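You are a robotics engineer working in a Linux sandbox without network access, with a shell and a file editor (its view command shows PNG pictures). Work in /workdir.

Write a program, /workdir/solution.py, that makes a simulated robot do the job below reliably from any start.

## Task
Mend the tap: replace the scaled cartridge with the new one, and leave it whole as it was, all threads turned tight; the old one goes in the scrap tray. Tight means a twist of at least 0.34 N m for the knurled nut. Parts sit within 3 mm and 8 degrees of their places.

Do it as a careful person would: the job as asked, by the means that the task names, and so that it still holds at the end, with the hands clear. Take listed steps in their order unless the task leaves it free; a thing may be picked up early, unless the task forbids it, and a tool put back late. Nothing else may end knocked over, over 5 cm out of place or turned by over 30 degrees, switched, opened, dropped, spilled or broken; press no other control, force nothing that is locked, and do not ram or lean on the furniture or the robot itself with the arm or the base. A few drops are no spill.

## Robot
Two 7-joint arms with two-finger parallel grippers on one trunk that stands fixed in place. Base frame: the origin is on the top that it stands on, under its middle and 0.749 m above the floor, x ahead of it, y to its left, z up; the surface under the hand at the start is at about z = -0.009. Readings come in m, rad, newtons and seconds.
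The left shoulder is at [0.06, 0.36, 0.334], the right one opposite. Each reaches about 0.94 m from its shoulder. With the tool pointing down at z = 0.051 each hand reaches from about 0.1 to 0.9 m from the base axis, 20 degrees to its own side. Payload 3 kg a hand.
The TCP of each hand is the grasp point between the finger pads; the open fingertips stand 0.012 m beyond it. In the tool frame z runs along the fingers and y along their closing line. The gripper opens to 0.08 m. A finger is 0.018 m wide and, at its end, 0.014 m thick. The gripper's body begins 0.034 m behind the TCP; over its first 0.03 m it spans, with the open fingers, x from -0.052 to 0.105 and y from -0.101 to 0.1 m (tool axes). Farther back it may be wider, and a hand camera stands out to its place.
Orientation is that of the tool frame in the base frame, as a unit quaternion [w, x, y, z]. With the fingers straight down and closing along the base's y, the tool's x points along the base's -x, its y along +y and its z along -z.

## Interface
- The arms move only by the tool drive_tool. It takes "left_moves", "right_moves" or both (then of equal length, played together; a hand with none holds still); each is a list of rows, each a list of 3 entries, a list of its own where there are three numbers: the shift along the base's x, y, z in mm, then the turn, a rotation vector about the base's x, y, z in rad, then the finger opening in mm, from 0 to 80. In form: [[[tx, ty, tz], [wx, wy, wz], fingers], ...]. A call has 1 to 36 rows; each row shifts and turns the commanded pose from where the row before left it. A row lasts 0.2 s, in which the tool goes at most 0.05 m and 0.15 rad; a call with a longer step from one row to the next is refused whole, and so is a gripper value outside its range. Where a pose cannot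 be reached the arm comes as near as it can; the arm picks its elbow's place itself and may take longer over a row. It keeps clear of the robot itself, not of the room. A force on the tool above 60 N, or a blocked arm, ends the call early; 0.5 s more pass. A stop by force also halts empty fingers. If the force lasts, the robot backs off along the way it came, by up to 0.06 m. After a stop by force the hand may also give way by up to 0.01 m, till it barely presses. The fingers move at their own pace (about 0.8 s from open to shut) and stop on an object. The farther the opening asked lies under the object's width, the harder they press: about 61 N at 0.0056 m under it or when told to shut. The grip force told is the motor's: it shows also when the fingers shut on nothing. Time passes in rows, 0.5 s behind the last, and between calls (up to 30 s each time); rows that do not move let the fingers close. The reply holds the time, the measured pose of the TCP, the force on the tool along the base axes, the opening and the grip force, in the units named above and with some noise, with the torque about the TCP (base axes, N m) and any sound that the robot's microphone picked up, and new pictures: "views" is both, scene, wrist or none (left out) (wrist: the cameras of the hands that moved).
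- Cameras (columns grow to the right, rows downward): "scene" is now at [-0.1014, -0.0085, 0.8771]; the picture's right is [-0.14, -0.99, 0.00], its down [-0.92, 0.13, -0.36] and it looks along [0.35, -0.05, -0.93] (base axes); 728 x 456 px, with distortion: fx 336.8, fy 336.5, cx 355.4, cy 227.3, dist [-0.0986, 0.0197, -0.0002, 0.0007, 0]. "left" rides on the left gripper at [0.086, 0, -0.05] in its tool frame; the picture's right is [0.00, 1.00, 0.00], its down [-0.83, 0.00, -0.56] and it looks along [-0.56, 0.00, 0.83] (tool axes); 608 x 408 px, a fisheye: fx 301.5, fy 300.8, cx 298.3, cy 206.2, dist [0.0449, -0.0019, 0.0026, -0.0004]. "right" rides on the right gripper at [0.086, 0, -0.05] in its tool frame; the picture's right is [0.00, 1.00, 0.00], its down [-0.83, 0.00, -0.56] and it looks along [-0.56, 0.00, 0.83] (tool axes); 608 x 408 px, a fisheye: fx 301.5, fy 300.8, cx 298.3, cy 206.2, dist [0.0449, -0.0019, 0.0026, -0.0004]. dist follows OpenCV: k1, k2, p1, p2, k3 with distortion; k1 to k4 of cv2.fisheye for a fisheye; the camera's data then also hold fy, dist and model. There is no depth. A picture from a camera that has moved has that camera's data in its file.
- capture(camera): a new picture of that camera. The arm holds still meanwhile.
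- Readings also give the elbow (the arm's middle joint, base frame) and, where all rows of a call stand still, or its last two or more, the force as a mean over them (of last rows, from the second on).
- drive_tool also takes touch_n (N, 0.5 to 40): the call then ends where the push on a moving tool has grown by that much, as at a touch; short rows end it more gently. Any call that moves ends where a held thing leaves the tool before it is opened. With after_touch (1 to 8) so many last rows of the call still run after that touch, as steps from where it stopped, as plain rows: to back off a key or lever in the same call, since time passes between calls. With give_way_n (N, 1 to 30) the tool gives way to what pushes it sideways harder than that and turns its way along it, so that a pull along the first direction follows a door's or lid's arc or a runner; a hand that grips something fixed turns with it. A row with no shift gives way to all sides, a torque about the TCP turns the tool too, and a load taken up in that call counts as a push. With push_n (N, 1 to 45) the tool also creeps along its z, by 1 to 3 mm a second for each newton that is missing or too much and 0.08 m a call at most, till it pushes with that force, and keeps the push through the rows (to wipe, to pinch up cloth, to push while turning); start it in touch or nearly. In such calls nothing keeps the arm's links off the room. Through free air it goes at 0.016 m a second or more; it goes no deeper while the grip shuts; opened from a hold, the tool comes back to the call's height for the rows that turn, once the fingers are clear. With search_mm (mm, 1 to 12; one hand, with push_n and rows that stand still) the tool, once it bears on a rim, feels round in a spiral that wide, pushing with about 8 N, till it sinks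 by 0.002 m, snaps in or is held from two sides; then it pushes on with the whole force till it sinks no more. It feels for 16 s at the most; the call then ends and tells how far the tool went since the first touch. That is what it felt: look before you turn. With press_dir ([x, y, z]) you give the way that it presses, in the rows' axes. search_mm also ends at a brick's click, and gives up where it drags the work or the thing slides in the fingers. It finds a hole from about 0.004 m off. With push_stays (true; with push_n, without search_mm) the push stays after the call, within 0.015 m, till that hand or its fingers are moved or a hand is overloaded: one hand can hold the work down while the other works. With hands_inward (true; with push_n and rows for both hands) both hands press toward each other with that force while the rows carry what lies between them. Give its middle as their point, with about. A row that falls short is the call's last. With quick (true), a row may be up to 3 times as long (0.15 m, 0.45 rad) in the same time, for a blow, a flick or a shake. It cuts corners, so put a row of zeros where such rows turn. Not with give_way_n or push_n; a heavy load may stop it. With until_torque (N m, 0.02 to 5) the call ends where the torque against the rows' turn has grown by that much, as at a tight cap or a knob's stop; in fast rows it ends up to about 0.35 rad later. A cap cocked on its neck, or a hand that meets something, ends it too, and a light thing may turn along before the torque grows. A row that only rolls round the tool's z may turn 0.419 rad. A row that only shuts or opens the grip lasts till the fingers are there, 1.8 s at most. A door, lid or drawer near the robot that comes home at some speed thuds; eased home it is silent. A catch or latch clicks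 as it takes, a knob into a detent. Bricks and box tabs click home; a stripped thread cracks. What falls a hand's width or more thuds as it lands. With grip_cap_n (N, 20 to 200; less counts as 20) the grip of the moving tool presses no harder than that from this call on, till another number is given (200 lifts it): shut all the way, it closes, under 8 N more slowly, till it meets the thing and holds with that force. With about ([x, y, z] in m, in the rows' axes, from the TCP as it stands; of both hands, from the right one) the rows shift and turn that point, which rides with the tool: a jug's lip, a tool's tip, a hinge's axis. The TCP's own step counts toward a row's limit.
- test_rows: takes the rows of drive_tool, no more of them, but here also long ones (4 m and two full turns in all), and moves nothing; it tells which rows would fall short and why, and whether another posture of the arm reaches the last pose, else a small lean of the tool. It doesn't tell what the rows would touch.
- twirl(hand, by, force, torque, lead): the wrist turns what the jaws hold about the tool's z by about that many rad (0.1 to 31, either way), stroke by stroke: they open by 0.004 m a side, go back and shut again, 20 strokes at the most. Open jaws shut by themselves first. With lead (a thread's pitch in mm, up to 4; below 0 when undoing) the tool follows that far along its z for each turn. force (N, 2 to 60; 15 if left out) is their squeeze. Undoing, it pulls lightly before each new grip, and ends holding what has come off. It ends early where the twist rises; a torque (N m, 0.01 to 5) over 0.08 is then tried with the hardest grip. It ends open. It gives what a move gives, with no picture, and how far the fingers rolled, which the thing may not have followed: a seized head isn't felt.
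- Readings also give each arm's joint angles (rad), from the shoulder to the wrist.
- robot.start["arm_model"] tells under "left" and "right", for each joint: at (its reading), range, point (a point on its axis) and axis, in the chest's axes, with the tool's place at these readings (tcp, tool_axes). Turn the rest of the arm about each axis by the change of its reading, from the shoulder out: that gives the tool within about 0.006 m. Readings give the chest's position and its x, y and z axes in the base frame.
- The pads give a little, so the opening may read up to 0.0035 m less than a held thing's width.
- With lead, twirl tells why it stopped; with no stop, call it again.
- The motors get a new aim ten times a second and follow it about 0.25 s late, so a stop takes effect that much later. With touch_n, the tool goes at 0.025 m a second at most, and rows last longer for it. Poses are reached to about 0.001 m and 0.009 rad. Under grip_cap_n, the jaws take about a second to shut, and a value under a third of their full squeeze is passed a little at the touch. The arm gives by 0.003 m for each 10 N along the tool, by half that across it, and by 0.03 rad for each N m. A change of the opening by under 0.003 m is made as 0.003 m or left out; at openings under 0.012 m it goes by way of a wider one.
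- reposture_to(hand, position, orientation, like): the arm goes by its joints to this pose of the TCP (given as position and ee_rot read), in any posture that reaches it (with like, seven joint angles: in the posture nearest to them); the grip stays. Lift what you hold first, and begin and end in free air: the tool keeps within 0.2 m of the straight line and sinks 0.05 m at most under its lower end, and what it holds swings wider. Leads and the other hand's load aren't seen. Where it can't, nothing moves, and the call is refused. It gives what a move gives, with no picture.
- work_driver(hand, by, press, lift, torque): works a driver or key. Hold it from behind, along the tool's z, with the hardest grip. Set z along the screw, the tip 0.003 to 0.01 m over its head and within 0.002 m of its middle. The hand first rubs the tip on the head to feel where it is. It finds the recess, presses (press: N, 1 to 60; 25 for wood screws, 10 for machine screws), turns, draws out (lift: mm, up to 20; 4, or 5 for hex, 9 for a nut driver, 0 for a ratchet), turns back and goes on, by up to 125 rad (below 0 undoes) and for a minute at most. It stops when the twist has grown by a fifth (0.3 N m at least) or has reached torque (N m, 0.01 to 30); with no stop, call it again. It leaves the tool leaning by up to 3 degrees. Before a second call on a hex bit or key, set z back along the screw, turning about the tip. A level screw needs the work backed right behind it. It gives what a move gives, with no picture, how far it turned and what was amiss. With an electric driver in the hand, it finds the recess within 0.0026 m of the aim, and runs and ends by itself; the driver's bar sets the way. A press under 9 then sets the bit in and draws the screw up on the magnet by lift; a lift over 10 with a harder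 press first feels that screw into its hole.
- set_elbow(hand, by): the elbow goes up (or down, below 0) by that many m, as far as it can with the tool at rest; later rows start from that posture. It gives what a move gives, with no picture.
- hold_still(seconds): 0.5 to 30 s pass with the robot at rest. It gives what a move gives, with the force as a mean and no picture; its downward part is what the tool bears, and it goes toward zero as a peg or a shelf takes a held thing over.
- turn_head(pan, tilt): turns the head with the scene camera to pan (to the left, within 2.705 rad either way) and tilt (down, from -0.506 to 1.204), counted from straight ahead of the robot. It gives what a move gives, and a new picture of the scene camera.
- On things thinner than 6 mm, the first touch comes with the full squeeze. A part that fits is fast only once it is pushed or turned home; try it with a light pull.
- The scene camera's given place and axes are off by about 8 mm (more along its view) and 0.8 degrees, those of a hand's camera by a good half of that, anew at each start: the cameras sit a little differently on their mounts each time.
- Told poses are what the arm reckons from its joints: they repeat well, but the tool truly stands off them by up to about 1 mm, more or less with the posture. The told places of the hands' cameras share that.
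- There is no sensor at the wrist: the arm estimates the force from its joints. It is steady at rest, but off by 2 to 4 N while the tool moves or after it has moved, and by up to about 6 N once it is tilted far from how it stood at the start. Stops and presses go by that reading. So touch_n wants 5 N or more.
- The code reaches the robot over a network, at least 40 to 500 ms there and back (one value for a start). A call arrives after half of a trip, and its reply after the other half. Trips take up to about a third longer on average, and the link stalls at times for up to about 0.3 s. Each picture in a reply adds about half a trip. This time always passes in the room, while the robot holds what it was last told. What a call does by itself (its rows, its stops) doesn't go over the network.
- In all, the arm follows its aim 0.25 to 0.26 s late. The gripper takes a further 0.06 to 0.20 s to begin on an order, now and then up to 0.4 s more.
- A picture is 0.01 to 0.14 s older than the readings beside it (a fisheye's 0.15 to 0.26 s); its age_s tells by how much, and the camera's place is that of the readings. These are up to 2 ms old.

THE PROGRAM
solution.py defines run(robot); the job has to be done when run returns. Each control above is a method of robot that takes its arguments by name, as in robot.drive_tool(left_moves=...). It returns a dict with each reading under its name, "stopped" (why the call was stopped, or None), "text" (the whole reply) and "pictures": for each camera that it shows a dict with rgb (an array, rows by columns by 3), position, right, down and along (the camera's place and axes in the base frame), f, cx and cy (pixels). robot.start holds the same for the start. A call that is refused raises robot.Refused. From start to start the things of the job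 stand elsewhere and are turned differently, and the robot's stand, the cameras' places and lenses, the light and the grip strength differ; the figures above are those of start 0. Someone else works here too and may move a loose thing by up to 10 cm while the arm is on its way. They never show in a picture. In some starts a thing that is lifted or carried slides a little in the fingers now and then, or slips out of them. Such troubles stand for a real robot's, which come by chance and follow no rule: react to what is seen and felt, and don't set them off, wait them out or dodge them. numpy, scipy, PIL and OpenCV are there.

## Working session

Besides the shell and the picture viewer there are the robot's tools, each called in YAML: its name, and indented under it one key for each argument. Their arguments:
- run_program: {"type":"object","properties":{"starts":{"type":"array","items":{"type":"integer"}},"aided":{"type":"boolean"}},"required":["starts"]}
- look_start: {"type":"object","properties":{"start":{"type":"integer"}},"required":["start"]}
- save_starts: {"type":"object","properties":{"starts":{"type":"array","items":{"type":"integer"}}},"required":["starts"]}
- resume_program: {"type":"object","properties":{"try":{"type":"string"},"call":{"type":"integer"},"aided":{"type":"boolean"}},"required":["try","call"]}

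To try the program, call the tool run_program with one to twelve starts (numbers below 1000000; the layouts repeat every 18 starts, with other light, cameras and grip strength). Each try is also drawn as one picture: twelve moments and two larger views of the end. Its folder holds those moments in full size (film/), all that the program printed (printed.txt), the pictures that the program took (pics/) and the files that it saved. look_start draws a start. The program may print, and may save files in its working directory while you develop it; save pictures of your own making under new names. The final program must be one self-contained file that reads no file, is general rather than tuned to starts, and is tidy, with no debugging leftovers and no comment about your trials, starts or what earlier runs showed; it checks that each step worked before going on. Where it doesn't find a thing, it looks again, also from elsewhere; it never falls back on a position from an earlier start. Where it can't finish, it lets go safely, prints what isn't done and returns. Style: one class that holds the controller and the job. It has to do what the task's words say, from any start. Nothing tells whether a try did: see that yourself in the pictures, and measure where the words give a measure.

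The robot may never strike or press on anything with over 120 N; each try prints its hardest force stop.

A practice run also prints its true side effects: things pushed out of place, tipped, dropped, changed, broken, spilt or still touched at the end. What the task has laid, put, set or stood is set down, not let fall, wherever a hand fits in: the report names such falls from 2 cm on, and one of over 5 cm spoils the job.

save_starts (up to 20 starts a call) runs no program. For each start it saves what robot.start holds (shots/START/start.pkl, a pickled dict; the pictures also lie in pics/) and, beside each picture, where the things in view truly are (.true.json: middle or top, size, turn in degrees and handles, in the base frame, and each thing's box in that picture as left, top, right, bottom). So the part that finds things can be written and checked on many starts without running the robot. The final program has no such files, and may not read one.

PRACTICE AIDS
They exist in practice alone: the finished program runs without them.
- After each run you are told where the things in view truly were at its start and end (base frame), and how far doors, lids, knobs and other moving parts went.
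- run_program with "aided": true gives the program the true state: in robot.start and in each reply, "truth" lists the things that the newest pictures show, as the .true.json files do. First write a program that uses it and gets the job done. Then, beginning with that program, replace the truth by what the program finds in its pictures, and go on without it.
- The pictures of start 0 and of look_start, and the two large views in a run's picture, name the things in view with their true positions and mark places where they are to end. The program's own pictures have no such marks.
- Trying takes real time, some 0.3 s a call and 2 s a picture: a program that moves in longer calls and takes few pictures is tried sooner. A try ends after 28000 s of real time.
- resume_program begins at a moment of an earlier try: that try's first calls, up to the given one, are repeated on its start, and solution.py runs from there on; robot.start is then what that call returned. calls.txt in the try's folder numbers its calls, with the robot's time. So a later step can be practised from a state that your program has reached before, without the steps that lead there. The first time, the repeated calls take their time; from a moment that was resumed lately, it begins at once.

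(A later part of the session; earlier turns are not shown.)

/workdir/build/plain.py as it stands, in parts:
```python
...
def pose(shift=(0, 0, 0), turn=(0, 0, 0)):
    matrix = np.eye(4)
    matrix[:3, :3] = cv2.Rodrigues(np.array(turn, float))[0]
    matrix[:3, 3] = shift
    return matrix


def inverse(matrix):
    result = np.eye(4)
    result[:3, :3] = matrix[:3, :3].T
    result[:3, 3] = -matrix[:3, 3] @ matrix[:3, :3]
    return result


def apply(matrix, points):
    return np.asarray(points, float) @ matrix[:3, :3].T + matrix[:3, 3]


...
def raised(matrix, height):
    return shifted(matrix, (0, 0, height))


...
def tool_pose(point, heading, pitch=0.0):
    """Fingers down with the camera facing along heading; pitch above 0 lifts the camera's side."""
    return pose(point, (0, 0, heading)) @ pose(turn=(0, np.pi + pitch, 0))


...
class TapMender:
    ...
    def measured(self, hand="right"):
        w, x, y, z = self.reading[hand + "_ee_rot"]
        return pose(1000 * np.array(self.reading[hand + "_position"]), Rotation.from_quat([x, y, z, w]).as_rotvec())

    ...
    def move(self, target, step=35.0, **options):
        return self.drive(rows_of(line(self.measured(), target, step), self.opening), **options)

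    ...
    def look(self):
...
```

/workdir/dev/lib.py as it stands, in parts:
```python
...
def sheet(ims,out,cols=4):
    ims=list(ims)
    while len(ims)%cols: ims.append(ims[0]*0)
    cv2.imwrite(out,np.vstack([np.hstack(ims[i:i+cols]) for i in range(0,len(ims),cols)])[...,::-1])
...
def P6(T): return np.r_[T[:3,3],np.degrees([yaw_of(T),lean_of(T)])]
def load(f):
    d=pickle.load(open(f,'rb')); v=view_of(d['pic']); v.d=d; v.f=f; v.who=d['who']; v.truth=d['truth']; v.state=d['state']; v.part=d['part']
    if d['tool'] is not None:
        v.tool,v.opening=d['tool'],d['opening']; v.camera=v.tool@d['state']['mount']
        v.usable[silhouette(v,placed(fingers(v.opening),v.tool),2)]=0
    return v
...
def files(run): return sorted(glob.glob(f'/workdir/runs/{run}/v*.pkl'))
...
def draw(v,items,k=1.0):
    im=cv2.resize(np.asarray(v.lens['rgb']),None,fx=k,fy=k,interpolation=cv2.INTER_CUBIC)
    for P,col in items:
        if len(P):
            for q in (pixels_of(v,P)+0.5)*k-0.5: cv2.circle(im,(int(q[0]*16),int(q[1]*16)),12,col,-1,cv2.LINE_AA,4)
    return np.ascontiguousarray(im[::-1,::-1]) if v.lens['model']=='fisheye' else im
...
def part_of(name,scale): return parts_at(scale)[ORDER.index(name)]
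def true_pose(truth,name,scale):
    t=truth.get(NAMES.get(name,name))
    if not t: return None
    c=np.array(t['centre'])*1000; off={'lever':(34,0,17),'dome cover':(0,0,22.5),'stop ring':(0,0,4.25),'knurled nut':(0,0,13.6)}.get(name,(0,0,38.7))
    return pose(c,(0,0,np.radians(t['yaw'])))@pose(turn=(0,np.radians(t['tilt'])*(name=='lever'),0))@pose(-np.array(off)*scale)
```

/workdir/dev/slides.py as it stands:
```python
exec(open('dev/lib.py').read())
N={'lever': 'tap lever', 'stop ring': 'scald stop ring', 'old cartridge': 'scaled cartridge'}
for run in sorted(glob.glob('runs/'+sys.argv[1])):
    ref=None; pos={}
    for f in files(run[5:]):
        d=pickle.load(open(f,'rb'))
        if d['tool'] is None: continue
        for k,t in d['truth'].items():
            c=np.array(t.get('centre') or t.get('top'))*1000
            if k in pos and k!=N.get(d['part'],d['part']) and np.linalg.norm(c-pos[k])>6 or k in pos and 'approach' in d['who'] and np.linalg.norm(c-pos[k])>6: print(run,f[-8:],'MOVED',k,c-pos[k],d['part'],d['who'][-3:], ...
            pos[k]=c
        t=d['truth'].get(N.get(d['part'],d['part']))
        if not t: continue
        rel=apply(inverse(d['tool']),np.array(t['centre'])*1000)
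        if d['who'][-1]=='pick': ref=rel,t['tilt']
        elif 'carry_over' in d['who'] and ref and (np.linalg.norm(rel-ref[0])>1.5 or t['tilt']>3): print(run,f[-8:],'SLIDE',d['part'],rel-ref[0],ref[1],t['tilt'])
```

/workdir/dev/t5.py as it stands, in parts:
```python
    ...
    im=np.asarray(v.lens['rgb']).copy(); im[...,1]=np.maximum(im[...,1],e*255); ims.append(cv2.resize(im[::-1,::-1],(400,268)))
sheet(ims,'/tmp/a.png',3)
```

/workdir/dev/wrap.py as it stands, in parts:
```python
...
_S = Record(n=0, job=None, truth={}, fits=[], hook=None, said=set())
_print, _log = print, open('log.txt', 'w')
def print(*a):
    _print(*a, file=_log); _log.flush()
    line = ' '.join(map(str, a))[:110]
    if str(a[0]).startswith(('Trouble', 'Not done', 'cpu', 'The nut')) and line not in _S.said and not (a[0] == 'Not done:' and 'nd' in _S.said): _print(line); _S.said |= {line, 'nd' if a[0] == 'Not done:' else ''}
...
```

run_program:
  starts: [6,9,10,11,12,15,16]
  aided: true

```text
start 6: the program ran to its end; ended at 841 s after 373 calls; force stops 0; side effects: none; picture: runs/033_start6/film.png
truly, at the start (base frame, m): new cartridge middle [0.105, 0.221, 0.037], turned -12.0 degrees; tap lever middle [0.247, 0.014, 0.153], turned -85.0 degrees; dome cover middle [0.244, 0.048, 0.113], turned -85.0 degrees; scrap top [0.359, -0.157, 0.003], turned -101.0 degrees; mixer tap leaflet middle [0.531, -0.01, 0.138], turned -84.0 degrees; scrap tray middle [0.359, -0.157, 0.013], turned -101.0 degrees
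truly, at the end (base frame, m): tap lever middle [0.247, 0.014, 0.154], turned -85.0 degrees; dome cover middle [0.244, 0.048, 0.113], turned -85.0 degrees; scaled cartridge middle [0.35, -0.155, 0.041], turned -120.0 degrees; scrap top [0.359, -0.157, 0.003], turned -101.0 degrees; mixer tap leaflet middle [0.531, -0.01, 0.138], turned -84.0 degrees; scrap tray middle [0.359, -0.157, 0.013], turned -101.0 degrees
Trouble: the new cartridge needs another grip
The nut bears 1.04 N m
cpu 40 s, pictures 65

start 9: the program ran to its end; ended at 645 s after 308 calls; force stops 0; side effects: none; picture: runs/033_start9/film.png
truly, at the start (base frame, m): new cartridge middle [0.27, 0.258, 0.035], turned 139.0 degrees; tap lever middle [0.253, 0.091, 0.155], turned -87.0 degrees; dome cover middle [0.252, 0.126, 0.114], turned -87.0 degrees; scrap top [0.233, -0.179, -0.001], turned -102.0 degrees; mixer tap leaflet middle [0.475, 0.131, 0.133], turned -94.0 degrees
truly, at the end (base frame, m): new cartridge middle [0.252, 0.126, 0.119], turned 92.0 degrees; tap lever middle [0.254, 0.091, 0.155], turned -88.0 degrees; dome cover middle [0.252, 0.126, 0.114], turned -87.0 degrees; scaled cartridge middle [0.237, -0.152, 0.039], turned -120.0 degrees; scrap top [0.233, -0.179, -0.001], turned -102.0 degrees; mixer tap leaflet middle [0.475, 0.131, 0.133], turned -94.0 degrees; scrap tray middle [0.233, -0.179, 0.009], turned -102.0 degrees
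The nut bears 1.08 N m
cpu 42 s, pictures 59

start 10: the program ran to its end; ended at 679 s after 334 calls; force stops 0; side effects: none; picture: runs/033_start10/film.png
truly, at the start (base frame, m): new cartridge middle [0.28, 0.182, 0.036], turned 8.0 degrees; tap lever middle [0.269, 0.036, 0.158], turned -80.0 degrees; dome cover middle [0.263, 0.071, 0.116], turned -80.0 degrees; scrap top [0.25, -0.212, 0.0], turned -51.0 degrees; mixer tap leaflet middle [0.616, -0.024, 0.132], turned -64.0 degrees
truly, at the end (base frame, m): new cartridge middle [0.263, 0.07, 0.122], turned 102.0 degrees; tap lever middle [0.27, 0.036, 0.158], turned -78.0 degrees; dome cover middle [0.263, 0.071, 0.116], turned -81.0 degrees; scaled cartridge middle [0.252, -0.212, 0.04], turned -80.0 degrees; scrap top [0.251, -0.212, 0.0], turned -51.0 degrees; scrap tray middle [0.251, -0.212, 0.009], turned -51.0 degrees; mixer tap leaflet middle [0.616, -0.024, 0.132], turned -64.0 degrees
Trouble: things stand otherwise than thought where the old cartridge was to go
Trouble: the new cartridge needs another grip
The nut bears 1.09 N m
cpu 41 s, pictures 66

start 11: the program ran to its end; ended at 631 s after 338 calls; force stops 1, the hardest at 60 N; side effects: none; picture: runs/033_start11/film.png
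truly, at the start (base frame, m): new cartridge middle [0.318, 0.234, 0.036], turned 9.0 degrees; tap lever middle [0.232, 0.086, 0.155], turned -86.0 degrees; dome cover middle [0.23, 0.12, 0.114], turned -86.0 degrees; scrap top [0.209, -0.193, 0.001], turned -105.0 degrees; mixer tap leaflet middle [0.492, 0.173, 0.131], turned -86.0 degrees
truly, at the end (base frame, m): new cartridge middle [0.23, 0.121, 0.119], turned 95.0 degrees; tap lever middle [0.233, 0.087, 0.155], turned -85.0 degrees; dome cover middle [0.23, 0.12, 0.114], turned -89.0 degrees; scaled cartridge middle [0.2, -0.192, 0.04], turned 20.0 degrees; scrap top [0.208, -0.193, 0.001], turned -104.0 degrees; mixer tap leaflet middle [0.492, 0.173, 0.131], turned -86.0 degrees; scrap tray middle [0.208, -0.193, 0.01], turned -104.0 degrees
The nut bears 0.81 N m
cpu 38 s, pictures 64

start 12: the program ran to its end; ended at 590 s after 296 calls; force stops 0; side effects: none; picture: runs/033_start12/film.png
truly, at the start (base frame, m): new cartridge middle [0.196, 0.177, 0.034], turned 42.0 degrees; tap lever middle [0.265, -0.001, 0.155], turned -91.0 degrees; dome cover middle [0.265, 0.034, 0.113], turned -91.0 degrees; scrap top [0.295, -0.147, -0.001], turned -68.0 degrees; mixer tap leaflet middle [0.557, -0.111, 0.122], turned -70.0 degrees; scrap tray middle [0.295, -0.147, 0.008], turned -68.0 degrees
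truly, at the end (base frame, m): new cartridge middle [0.265, 0.034, 0.119], turned 90.0 degrees; tap lever middle [0.265, -0.001, 0.155], turned -90.0 degrees; dome cover middle [0.265, 0.034, 0.113], turned -91.0 degrees; scaled cartridge middle [0.286, -0.141, 0.038], turned -100.0 degrees; scrap top [0.296, -0.146, -0.001], turned -68.0 degrees; scrap tray middle [0.296, -0.146, 0.008], turned -68.0 degrees; mixer tap leaflet middle [0.557, -0.111, 0.122], turned -70.0 degrees
The nut bears 1.14 N m
cpu 35 s, pictures 60

start 15: the program ran to its end; ended at 689 s after 327 calls; force stops 0; side effects: none; picture: runs/033_start15/film.png
truly, at the start (base frame, m): new cartridge middle [0.277, 0.119, 0.04], turned -94.0 degrees; tap lever middle [0.244, -0.03, 0.163], turned -96.0 degrees; dome cover middle [0.247, 0.006, 0.121], turned -96.0 degrees; scrap top [0.249, -0.196, 0.003], turned -69.0 degrees; mixer tap leaflet middle [0.483, -0.078, 0.132], turned -99.0 degrees
truly, at the end (base frame, m): tap lever middle [0.243, -0.03, 0.163], turned -97.0 degrees; dome cover middle [0.247, 0.006, 0.121], turned -96.0 degrees; scaled cartridge middle [0.248, -0.192, 0.043], turned -19.0 degrees; scrap top [0.249, -0.196, 0.003], turned -69.0 degrees; mixer tap leaflet middle [0.506, -0.07, 0.132], turned -93.0 degrees; scrap tray middle [0.249, -0.196, 0.012], turned -69.0 degrees
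Trouble: the new cartridge needs another grip
The nut bears 1.02 N m
cpu 45 s, pictures 70

start 16: the program ran to its end; ended at 662 s after 301 calls; force stops 0; side effects: none; picture: runs/033_start16/film.png
truly, at the start (base frame, m): new cartridge middle [0.216, 0.104, 0.036], turned -27.0 degrees; tap lever middle [0.244, -0.063, 0.163], turned -100.0 degrees; dome cover middle [0.251, -0.027, 0.119], turned -100.0 degrees; scrap top [0.258, -0.282, -0.002], turned -131.0 degrees; mixer tap leaflet middle [0.56, -0.182, 0.125], turned -108.0 degrees
truly, at the end (base frame, m): new cartridge middle [0.251, -0.027, 0.125], turned 82.0 degrees; tap lever middle [0.245, -0.064, 0.163], turned -98.0 degrees; dome cover middle [0.251, -0.027, 0.119], turned -101.0 degrees; scaled cartridge middle [0.253, -0.274, 0.04], turned 0.0 degrees; scrap top [0.258, -0.282, -0.002], turned -131.0 degrees; scrap tray middle [0.258, -0.282, 0.007], turned -131.0 degrees; mixer tap leaflet middle [0.56, -0.182, 0.125], turned -108.0 degrees
The nut bears 1.05 N m
cpu 36 s, pictures 61
```

```bash
cd /workdir && grep -n -B12 -A12 -i 'above\|overload\|limit' runs/033_start11/log.txt | grep -v 'match\|fit v' | grep -i -B8 -A8 'force on the tool \(exceeded\|passed\|was\|over\|above\|rose\)\|60 N' | cut -c1-260 | head -60; grep -o "stopped in row [0-9]* : [^']*" runs/033_*/log.txt | sed 's/row [0-9]*//' | sort | uniq -c; ls pics start0 start0/pics; ls runs/00[1-5]*/
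```

```text
488- 553.9 lift_clear>rise>move [347.8, 1.4, 61.4] h40.0 l0.3 F[1.6, -0.1, -1.5] Tz-0.08 w51.2 
489- 557.9 insert>carry_over>travel [230.0, 121.2, 211.0] h113.7 l0.1 F[0.3, -1.3, -1.6] Tz0.09 w51.0 ([0.113, 0.136, 1.119, 2.335, -0.182, 0.75, -0.623], [])
--
508- 578.0 insert>leave>rise>move [229.7, 119.9, 192.3] h113.7 l0.5 F[0.5, 0.5, -0.7] Tz0.07 w75.8 
509- 578.8 insert>leave>look [229.7, 120.1, 192.2] h113.7 l0.5 F[0.5, 0.6, -0.7] Tz0.07 w75.8 
514- 582.4 insert>press_dome>set_fingers [229.6, 120.0, 191.9] h113.7 l0.5 F[0.4, 0.5, -0.7] Tz0.07 w25.3 
515- 587.9 insert>press_dome>lower>move [229.8, 120.4, 150.0] h113.7 l0.3 F[0.5, -1.0, 0.8] Tz0.13 w25.3 ['stopped in row 23 : the force on the tool changed by as much as was asked']
516- 590.1 insert>press_dome [230.1, 121.1, 149.4] h113.7 l0.2 F[-1.9, -6.7, 25.3] Tz0.26 w25.3 
517: 591.0 insert>press_dome [230.0, 120.4, 149.0] h113.7 l0.2 F[1.4, -1.4, 4.3] Tz0.18 w25.3 ['heard: snap', 'stopped in row 2 : the force on the tool passed its limit at 60 N (the readings are from after the stop)']
518- 592.6 insert>press_dome>rise>move [230.0, 120.5, 198.5] h113.7 l0.2 F[0.6, 0.8, -2.2] Tz0.13 w25.3 
519-Done: press the dome cover on
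520- 593.5 raise_elbow [229.9, 120.6, 198.3] h113.7 l0.3 F[0.6, 0.7, -2.2] Tz0.12 w25.3 ([0.166, 0.175, 1.063, 2.34, -0.227, 0.733, -0.592], ['right hand out of reach, approached as far as the arm can: row 1'])
521: 596.7 pick>approach>go_above>travel [301.6, -61.8, 75.3] h90.4 l0.3 F[0.5, -0.3, 0.9] Tz0.16 w66.2 ([0.028, 0.204, 0.744, 2.742, -0.525, 0.284, -0.307], [])
522- 597.5 pick>approach>look [301.7, -61.9, 75.4] h90.4 l0.1 F[0.5, -0.4, 0.9] Tz0.15 w66.2 
526- 598.8 pick>move [303.4, -63.1, 66.8] h88.4 l0.1 F[0.8, -0.1, 0.0] Tz0.28 w66.2 
527- 603.2 pick>lower>move [303.3, -62.6, 11.6] h88.4 l0.1 F[0.4, -0.4, 0.4] Tz0.23 w66.2 
528- 604.9 pick>set_fingers [303.4, -62.7, 11.6] h88.4 l0.1 F[0.1, -0.5, 0.5] Tz0.21 w42.9 
      4 runs/033_start10/log.txt:stopped in  : it sank and bears again, or is held from two sides
     11 runs/033_start10/log.txt:stopped in  : the force on the tool changed by as much as was asked
      1 runs/033_start10/log.txt:stopped in  : the torque grew by the amount asked
      4 runs/033_start11/log.txt:stopped in  : it sank and bears again, or is held from two sides
     11 runs/033_start11/log.txt:stopped in  : the force on the tool changed by as much as was asked
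      1 runs/033_start11/log.txt:stopped in  : the force on the tool passed its limit at 60 N (the readings are from after the stop)
      1 runs/033_start11/log.txt:stopped in  : the torque grew by the amount asked
      4 runs/033_start12/log.txt:stopped in  : it sank and bears again, or is held from two sides
      9 runs/033_start12/log.txt:stopped in  : the force on the tool changed by as much as was asked
      1 runs/033_start12/log.txt:stopped in  : the torque grew by the amount asked
      4 runs/033_start15/log.txt:stopped in  : it sank and bears again, or is held from two sides
     14 runs/033_start15/log.txt:stopped in  : the force on the tool changed by as much as was asked
      1 runs/033_start15/log.txt:stopped in  : the torque grew by the amount asked
      4 runs/033_start16/log.txt:stopped in  : it sank and bears again, or is held from two sides
     11 runs/033_start16/log.txt:stopped in  : the force on the tool changed by as much as was asked
      1 runs/033_start16/log.txt:stopped in  : the torque grew by the amount asked
      5 runs/033_start6/log.txt:stopped in  : it sank and bears again, or is held from two sides
     12 runs/033_start6/log.txt:stopped in  : the force on the tool changed by as much as was asked
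      1 runs/033_start6/log.txt:stopped in  : the torque grew by the amount asked
      3 runs/033_start9/log.txt:stopped in  : it sank and bears again, or is held from two sides
     10 runs/033_start9/log.txt:stopped in  : the force on the tool changed by as much as was asked
      1 runs/033_start9/log.txt:stopped in  : the torque grew by the amount asked
pics:
a.png
all.png
b.png
f.png
sheet0.png
sheet1.png
sheet2.png

start0:
pics

start0/pics:
000_left.json
000_left.png
000_right.json
000_right.png
000_scene.json
000_scene.png
runs/003_start1/:
calls.txt
film
film.png
leaf0.pkl
leaf1.pkl
leaf2.pkl
leaf3.pkl
pics
printed.txt
scene.pkl
solution.py
tap4.pkl
tap5.pkl
tap6.pkl
tap7.pkl

runs/004_start1/:
a0.pkl
a1.pkl
a2.pkl
a3.pkl
a4.pkl
a5.pkl
a6.pkl
a7.pkl
calls.txt
film
film.png
pics
printed.txt
solution.py

runs/005_start1/:
a1.pkl
a2.pkl
a3.pkl
a5.pkl
a6.pkl
a7.pkl
a8.pkl
a9.pkl
calls.txt
film
film.png
pics
printed.txt
solution.py
```

```bash
cd /workdir && python3 dev/slides.py '033*' | cut -c1-200
```

```text
runs/033_start10 v025.pkl SLIDE knurled nut [ 1.9   0.21 -6.8 ] 0 0
runs/033_start11 v027.pkl SLIDE knurled nut [-0.21 -0.16 -3.5 ] 0 0
runs/033_start11 v056.pkl SLIDE dome cover [-0.68  0.19  4.4 ] 0 0
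runs/033_start12 v025.pkl SLIDE knurled nut [ 0.54  0.02 -2.4 ] 0 0
runs/033_start15 v013.pkl SLIDE dome cover [ 0.51 -0.72  1.3 ] 0 0
runs/033_start15 v025.pkl SLIDE knurled nut [ 1.12  0.1  -2.2 ] 0 0
runs/033_start15 v051.pkl MOVED mixer tap leaflet [23.  8.  0.] knurled nut ['manage', 'bring', 'pick'] 0
runs/033_start16 v025.pkl SLIDE knurled nut [ 0.63 -0.16 -3.5 ] 0 0
runs/033_start16 v040.pkl MOVED knurled nut [-51.  55.   0.] knurled nut ['bring', 'pick', 'approach'] 0
runs/033_start6 v013.pkl SLIDE dome cover [ 0.23  0.95 -1.5 ] 0 0
runs/033_start6 v025.pkl SLIDE knurled nut [-1.29  0.13 -3.8 ] 0 0
runs/033_start6 v047.pkl SLIDE knurled nut [ 1.58 -0.71  0.  ] 0 0
runs/033_start9 v013.pkl SLIDE dome cover [0.29 0.34 2.7 ] 0 0
runs/033_start9 v025.pkl SLIDE knurled nut [-0.08  0.14 -4.19] 0 1
```

```bash
cd /workdir && awk '/Done: put the new/,/Done: screw/' runs/033_start15/log.txt | grep -v 'match' | cut -c1-250 | head -24; cat > /tmp/a.py <<'EOF'
exec(open('dev/lib.py').read())
for f in files('033_start15')[40:54]:
    d=pickle.load(open(f,'rb')); t=d['truth'].get('mixer tap leaflet'); print(f[-8:],d['part'],d['who'][-2:],t)
print(P6(d['state']['leaflet']))
EOF
python3 /tmp/a.py; ls runs/003_start1/pics runs/033_start15/film
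```

```text
Done: put the new cartridge in
 431.1 pick>approach>go_above>travel [521.8, -416.8, 89.5] h60.0 l0.3 F[-0.1, -0.9, 0.6] Tz0.18 w73.1 ([0.356, 0.271, -0.433, 2.506, 0.298, 0.4, -1.384], [])
 432.0 pick>approach>look [521.8, -416.9, 89.5] h60.0 l0.3 F[-0.5, -1.0, 0.5] Tz0.17 w73.1 
   fit v50 knurled nut 0.75 [522.1, -416.2, -0.8, 120.0, 0.1] ('TRUE', [0.522, -0.416, 0.013], -0.001, 43.0, 0)
 433.2 pick>move [522.0, -415.6, 82.3] h60.0 l0.1 F[-0.2, -0.6, 0.7] Tz0.03 w73.1 ['the right forearm leant on something, up to 11 N']
 437.7 pick>lower>move [522.1, -416.3, 29.5] h60.0 l0.3 F[-1.3, 0.8, -0.6] Tz0.07 w73.1 ['the right forearm leant on something, up to 12 N']
 439.5 pick>set_fingers [522.2, -416.3, 29.5] h60.0 l0.3 F[-1.2, 0.9, -0.6] Tz0.08 w49.3 
   grip force 52.0
 440.4 pick>look [522.2, -416.3, 29.5] h60.0 l0.3 F[-1.1, 0.5, -0.6] Tz0.09 w49.3 
 442.3 pick>take>rise>move [522.0, -416.4, 45.1] h60.0 l0.3 F[-2.2, -0.5, -4.6] Tz-0.10 w49.3 
 443.4 lift_clear>rise>move [521.7, -416.2, 60.0] h60.0 l0.3 F[-1.1, -1.8, -4.0] Tz-0.01 w49.3 
 450.6 insert>carry_over>travel [247.5, 5.2, 215.3] h84.4 l0.2 F[-1.2, -1.1, -3.3] Tz0.17 w49.3 ([0.84, -0.23, 0.267, 2.656, 0.089, 0.714, -0.443], [])
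 451.6 insert>carry_over>look [247.4, 5.2, 215.7] h84.4 l0.2 F[-1.1, -1.0, -3.1] Tz0.18 w49.3 
   fit v52 knurled nut 0.69 [247.5, 5.3, 184.9, 144.5, 0.4] ('TRUE', [0.248, 0.005, 0.199], 0.185, 68.0, 0)
   fit v52 knurled nut 0.69 [247.5, 5.3, 184.9, 144.5, 0.4] ('TRUE', [0.248, 0.005, 0.199], 0.185, 68.0, 0)
   fit v52 knurled nut 0.63 [247.5, 5.2, 184.8, 144.5, 0.5] ('TRUE', [0.248, 0.005, 0.199], 0.185, 68.0, 0)
   GRIP knurled nut moved [-0. -0.  0.] turned [0. 0. 0.]
 452.7 insert>move [247.6, 4.8, 208.7] h84.9 l0.5 F[-1.1, -1.2, -2.7] Tz0.12 w49.3 
 460.6 insert>lower>move [247.4, 5.2, 137.0] h84.4 l0.5 F[0.0, 0.0, -0.2] Tz0.09 w49.3 
 462.0 insert>lower>move [247.1, 5.1, 134.3] h84.5 l0.3 F[-0.6, 0.5, -0.8] Tz-0.03 w49.3 ['stopped in row 2 : the force on the tool changed by as much as was asked']
 466.7 insert [247.1, 5.1, 134.3] h84.0 l0.8 F[-0.4, 0.5, -0.4] Tz-0.06 w49.3 ['the right tool went since the first touch: [0.0, -0.0001, 0.0]', 'stopped in row 3 : it sank and bears again, or is held from two sides']
 469.1 insert>screw_on>regrip_nut [246.8, 4.9, 140.0] h-151.8 l0.9 F[-0.3, 0.2, -2.2] Tz-0.06 w60.2 
 470.0 insert>screw_on>regrip_nut>move [247.0, 5.8, 139.5] h-152.2 l0.3 F[-1.1, 0.3, -1.6] Tz0.00 w60.2 
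 471.8 insert>screw_on>regrip_nut>shut_on_nut>set_fingers [247.3, 5.3, 139.0] h-152.2 l0.2 F[-1.4, 0.2, -1.1] Tz-0.01 w49.0 
v040.pkl new cartridge ['pick', 'approach'] {'name': 'mixer tap leaflet', 'centre': [0.483, -0.078, 0.132], 'size': [0.422, 0.193, 0.266], 'yaw': -99.0, 'tilt': 0, 'foot_top_z': [-0.001, 0.265]}
v041.pkl new cartridge ['bring', 'pick'] {'name': 'mixer tap leaflet', 'centre': [0.483, -0.078, 0.132], 'size': [0.422, 0.193, 0.266], 'yaw': -99.0, 'tilt': 0, 'foot_top_z': [-0.001, 0.265]}
v042.pkl new cartridge ['set_down', 'carry_over'] {'name': 'mixer tap leaflet', 'centre': [0.483, -0.078, 0.132], 'size': [0.422, 0.193, 0.266], 'yaw': -99.0, 'tilt': 0, 'foot_top_z': [-0.001, 0.265]}
v043.pkl new cartridge ['set_down', 'leave'] {'name': 'mixer tap leaflet', 'centre': [0.483, -0.078, 0.132], 'size': [0.422, 0.193, 0.266], 'yaw': -99.0, 'tilt': 0, 'foot_top_z': [-0.001, 0.265]}
v044.pkl new cartridge ['set_down', 'leave'] {'name': 'mixer tap leaflet', 'centre': [0.483, -0.078, 0.132], 'size': [0.422, 0.193, 0.266], 'yaw': -99.0, 'tilt': 0, 'foot_top_z': [-0.001, 0.265]}
v045.pkl new cartridge ['pick', 'approach'] {'name': 'mixer tap leaflet', 'centre': [0.483, -0.078, 0.132], 'size': [0.422, 0.193, 0.266], 'yaw': -99.0, 'tilt': 0, 'foot_top_z': [-0.001, 0.265]}
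v046.pkl new cartridge ['bring', 'pick'] {'name': 'mixer tap leaflet', 'centre': [0.483, -0.078, 0.132], 'size': [0.422, 0.193, 0.266], 'yaw': -99.0, 'tilt': 0, 'foot_top_z': [-0.001, 0.265]}
v047.pkl new cartridge ['insert', 'carry_over'] {'name': 'mixer tap leaflet', 'centre': [0.483, -0.078, 0.132], 'size': [0.422, 0.193, 0.266], 'yaw': -99.0, 'tilt': 0, 'foot_top_z': [-0.001, 0.265]}
v048.pkl new cartridge ['insert', 'leave'] {'name': 'mixer tap leaflet', 'centre': [0.483, -0.078, 0.132], 'size': [0.422, 0.193, 0.266], 'yaw': -99.0, 'tilt': 0, 'foot_top_z': [-0.001, 0.265]}
v049.pkl new cartridge ['insert', 'leave'] {'name': 'mixer tap leaflet', 'centre': [0.483, -0.078, 0.132], 'size': [0.422, 0.193, 0.266], 'yaw': -99.0, 'tilt': 0, 'foot_top_z': [-0.001, 0.265]}
v050.pkl knurled nut ['pick', 'approach'] {'name': 'mixer tap leaflet', 'centre': [0.483, -0.078, 0.132], 'size': [0.422, 0.193, 0.266], 'yaw': -99.0, 'tilt': 0, 'foot_top_z': [-0.001, 0.265]}
v051.pkl knurled nut ['bring', 'pick'] {'name': 'mixer tap leaflet', 'centre': [0.506, -0.07, 0.132], 'size': [0.422, 0.193, 0.266], 'yaw': -93.0, 'tilt': 0, 'foot_top_z': [-0.001, 0.265]}
v052.pkl knurled nut ['insert', 'carry_over'] {'name': 'mixer tap leaflet', 'centre': [0.506, -0.07, 0.132], 'size': [0.422, 0.193, 0.266], 'yaw': -93.0, 'tilt': 0, 'foot_top_z': [-0.001, 0.265]}
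v053.pkl knurled nut ['insert', 'leave'] {'name': 'mixer tap leaflet', 'centre': [0.506, -0.07, 0.132], 'size': [0.422, 0.193, 0.266], 'yaw': -93.0, 'tilt': 0, 'foot_top_z': [-0.001, 0.265]}
[384.   -60.     1.01  -8.     0.  ]
runs/003_start1/pics:
000_left.json
000_left.png
000_right.json
000_right.png
000_scene.json
000_scene.png
005_left.json
005_left.png
007_left.json
007_left.png
009_left.json
009_left.png
012_left.json
012_left.png
015_left.json
015_left.png
018_left.json
018_left.png
020_left.json
020_left.png
023_left.json
023_left.png
024_scene.json
024_scene.png

runs/033_start15/film:
00_0s.png
01_26s.png
02_62s.png
03_89s.png
04_115s.png
05_168s.png
06_208s.png
07_296s.png
08_369s.png
09_467s.png
10_654s.png
11_689s.png
```

View /workdir/runs/033_start15/film.png

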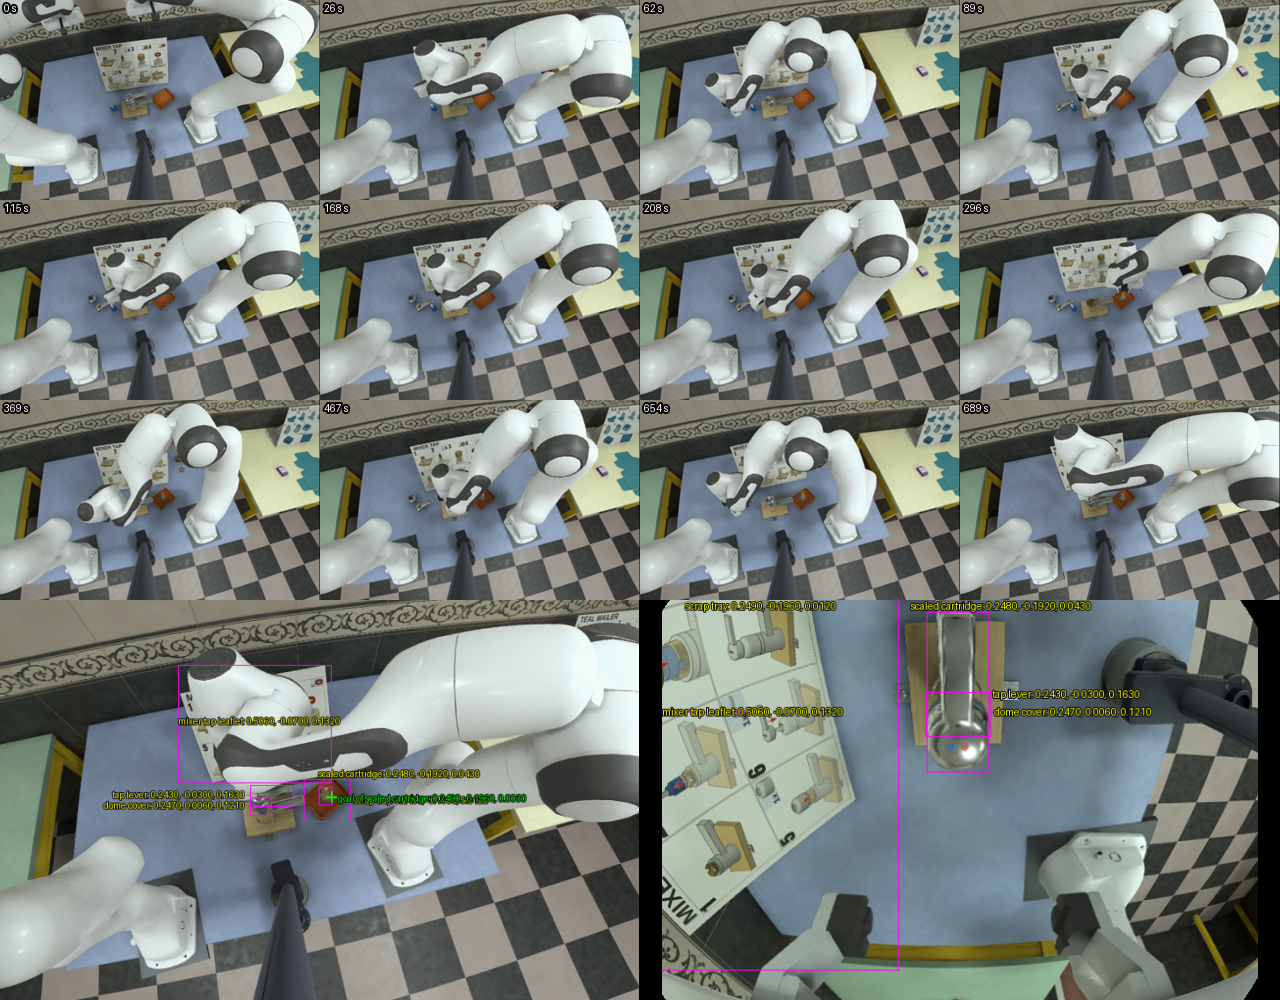

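```bash
cd /workdir && grep -h -o "'[^']*leant[^']*'" runs/0[12]*/log.txt runs/033*/log.txt | sort | uniq -c; grep -c leant runs/0[123]*/log.txt | grep -v ':0'; cat > /tmp/a.py <<'EOF'
exec(open('dev/lib.py').read())
ims=[cv2.resize(cv2.imread(f'runs/003_start1/pics/{n:03d}_left.png')[::-1,::-1,::-1],None,fx=1.5,fy=1.5,interpolation=cv2.INTER_CUBIC) for n in (5,7,9,12)]
sheet(ims,'/tmp/a.png',2)
ims=[]
for run in sorted(glob.glob('runs/033*'))+['runs/025_start0']:
    for f in files(run[5:]):
        d=pickle.load(open(f,'rb'))
        if d['part'] and 'cartridge' in d['part'] and d['who'][-1]=='carry_over':
            v=load(f); T=true_pose(v.truth,v.part,v.state['scale']); p=part_of(v.part,v.state['scale'])
            if T is None: continue
            e=apply(inverse(T),v.camera[:3,3])
            im=draw(v,[])[0:300,204:404]; im=cv2.resize(im,None,fx=1.2,fy=1.2); cv2.putText(im,'az %d'%np.degrees(np.arctan2(e[1],e[0])),(2,350),0,0.6,(255,255,0),2); ims.append(im)
sheet(ims[:24],'/tmp/b.png',8)
EOF
python3 /tmp/a.py
```

```text
      1 'the right forearm leant on something, up to 11 N'
      1 'the right forearm leant on something, up to 12 N'
      1 'the right forearm leant on something, up to 4 N'
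      2 'the right wrist leant on something, up to 103 N'
      1 'the right wrist leant on something, up to 107 N'
      1 'the right wrist leant on something, up to 119 N'
      1 'the right wrist leant on something, up to 399 N'
      1 'the right wrist leant on something, up to 61 N'
      1 'the right wrist leant on something, up to 66 N'
      1 'the right wrist leant on something, up to 70 N'
      1 'the right wrist leant on something, up to 72 N'
      1 'the right wrist leant on something, up to 81 N'
      1 'the right wrist leant on something, up to 85 N'
runs/019_start0/log.txt:1
runs/024_start0/log.txt:11
runs/033_start15/log.txt:2
```

View /tmp/a.png

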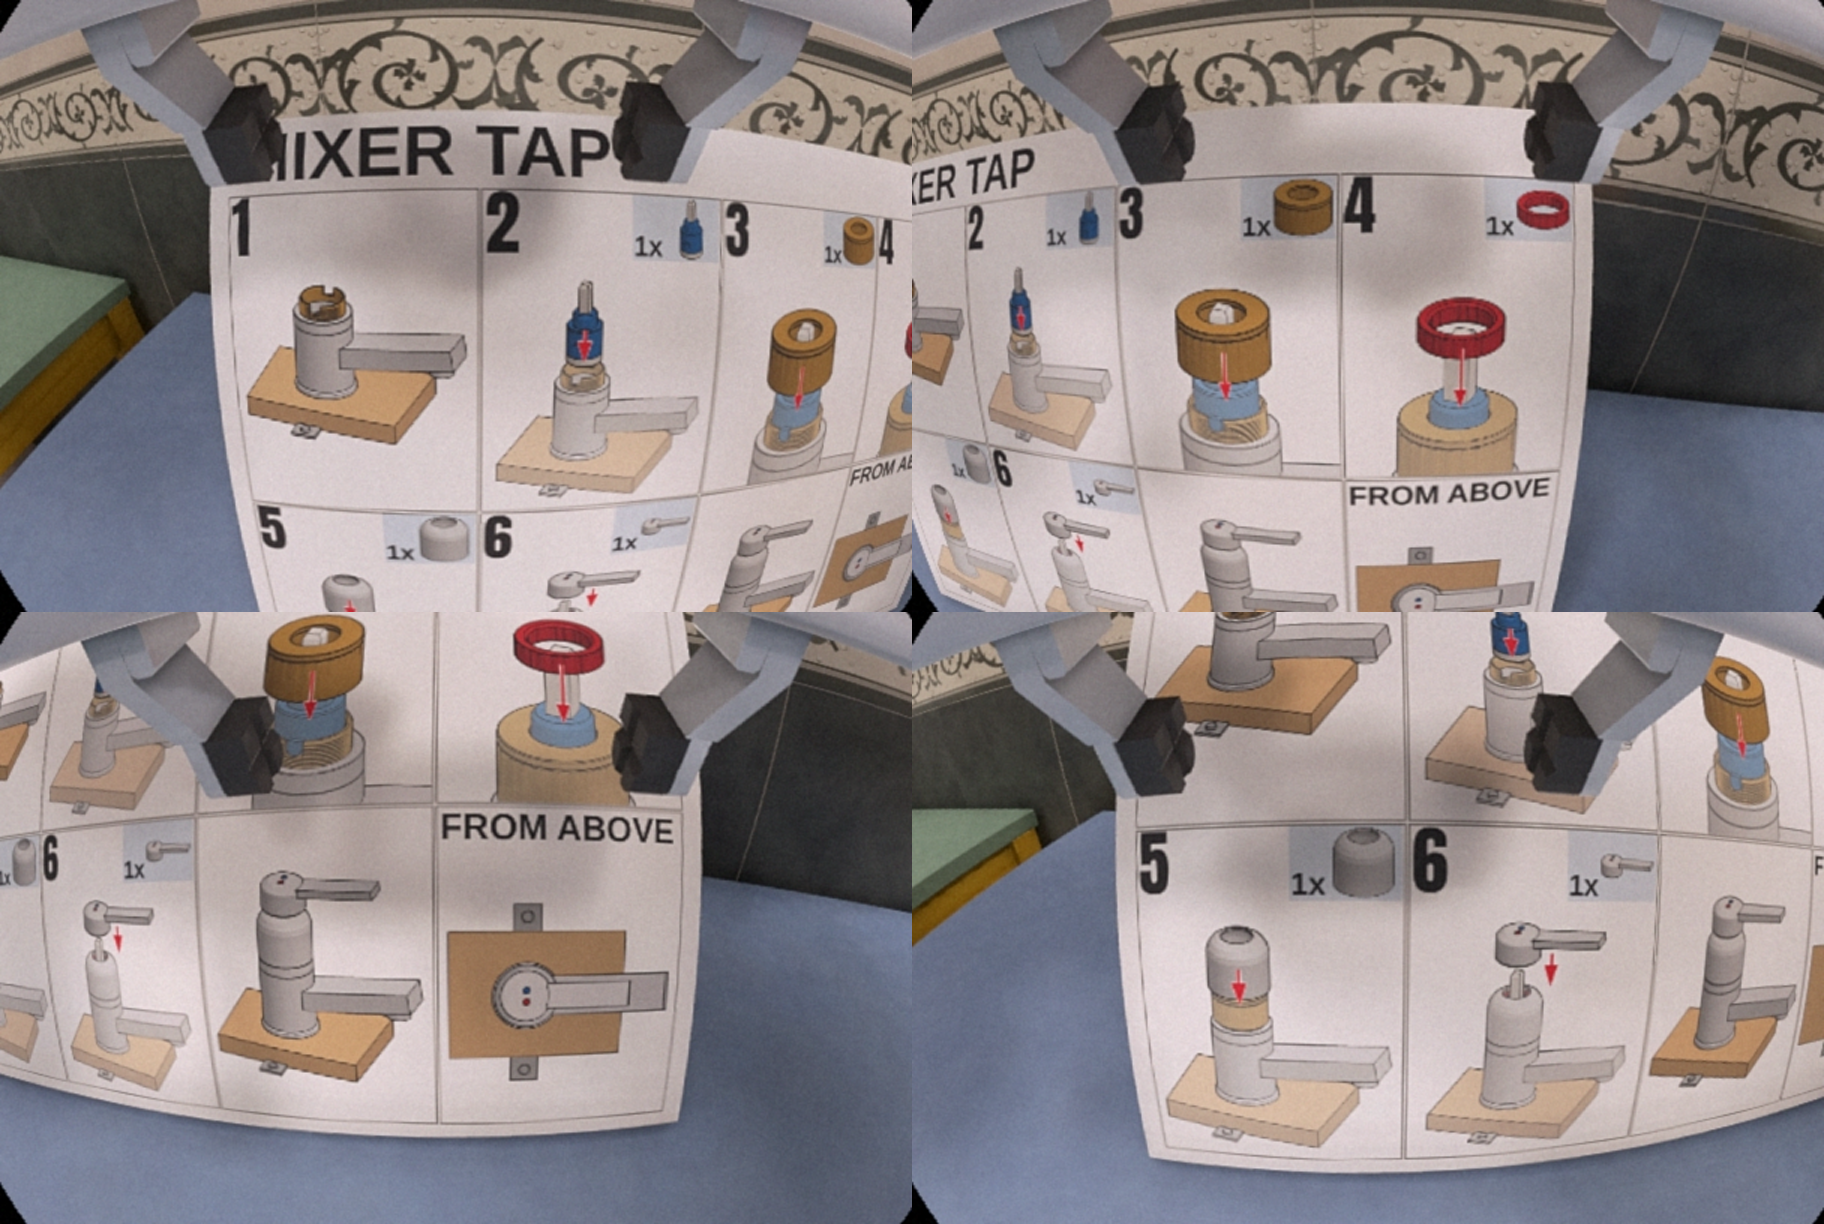

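View /tmp/b.png

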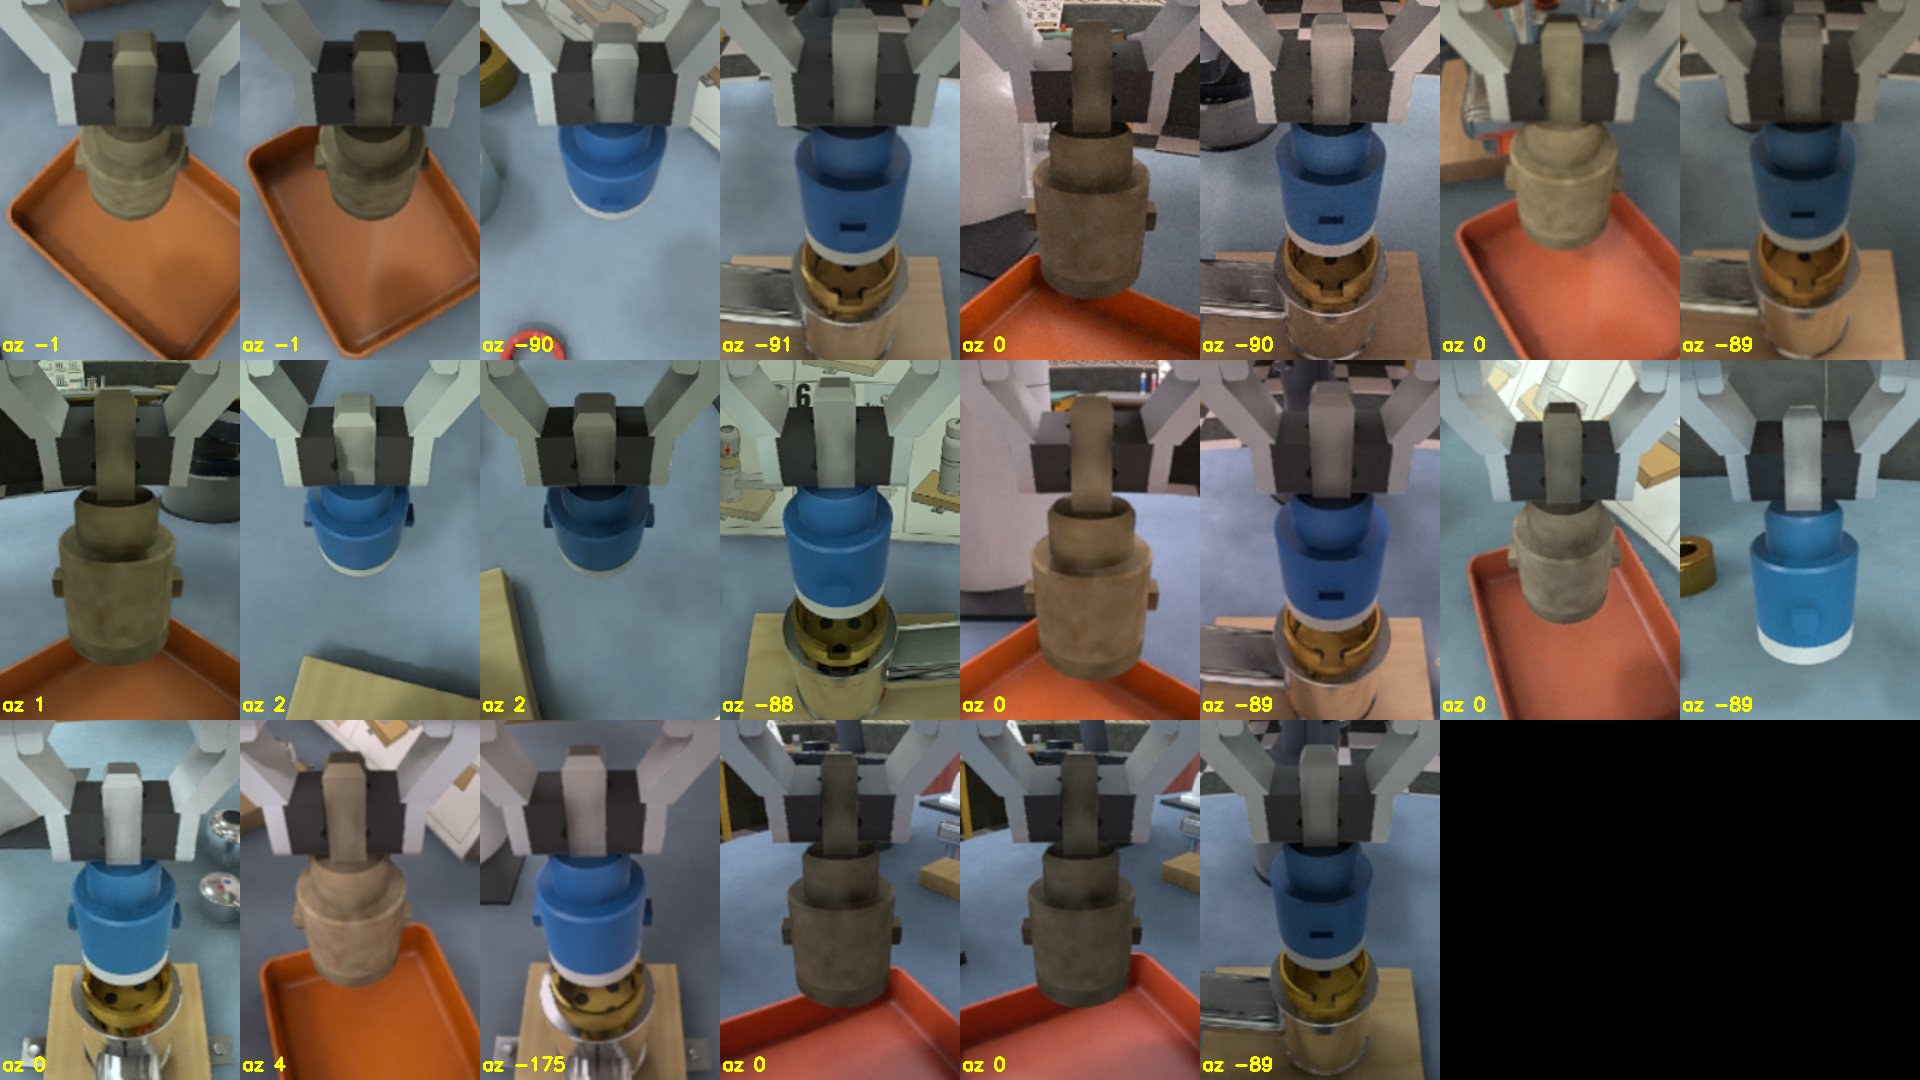

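```bash
cd /workdir && cat > dev/callat.sh <<'EOF'
#!/bin/bash
# callat.sh run clock
grep " $2 s " /workdir/runs/$1/calls.txt
EOF
chmod +x dev/callat.sh; t=$(awk '/Done: put the old/,/Done: put the new/' runs/033_start12/log.txt | grep 'carry_over>look' | head -1); echo $t; dev/callat.sh 033_start12 $(echo $t | cut -d' ' -f1)
cat > /tmp/h.py <<'EOF'
def hook(j):
    R=j.robot
    def q(T): x,y,z,w=Rotation.from_matrix(T[:3,:3]).as_quat(); return [w,x,y,z]
    j.opening=0
    v=j.look()
    j.move(raised(j.measured(),200))
    T=pose((350,-60,450),(-np.pi/2,0,0))@pose(turn=(0,0,-np.pi/2))
    for k in range(4):
        try: r=R.reposture_to(hand='right',position=(T[:3,3]/1000).tolist(),orientation=q(T@pose(turn=(0,0,k*np.pi/2)))); break
        except R.Refused as e: _print(e)
    for p,h,pt in (((350,300,420),-np.pi/2,-0.9),((350,250,420),np.pi/2,-0.9),((350,140,400),np.pi/2,-0.9)):
        L=tool_pose(p,h,pt)
        try: r=R.reposture_to(hand='left',position=(L[:3,3]/1000).tolist(),orientation=q(L))
        except R.Refused as e: _print(e)
        r=R.capture(camera='left'); _print(r.get('truth'))
_S.hook=hook
EOF
./mk /tmp/h.py
```

```text
308.5 insert>carry_over>look [264.9, 33.7, 185.9] h179.1 l0.5 F[1.8, 1.0, -0.8] Tz0.18 w9.9
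169 308.5 s drive_tool
1404 build/plain.py
```

```bash
cd /workdir && sed -i 's/for p,h,pt in .*/for p,h,pt in (((350,250,450),-np.pi\/2,-0.97),((350,35,450),-np.pi\/2,-0.97)):/' /tmp/h.py && ./mk /tmp/h.py
```

```text
1404 build/plain.py
```

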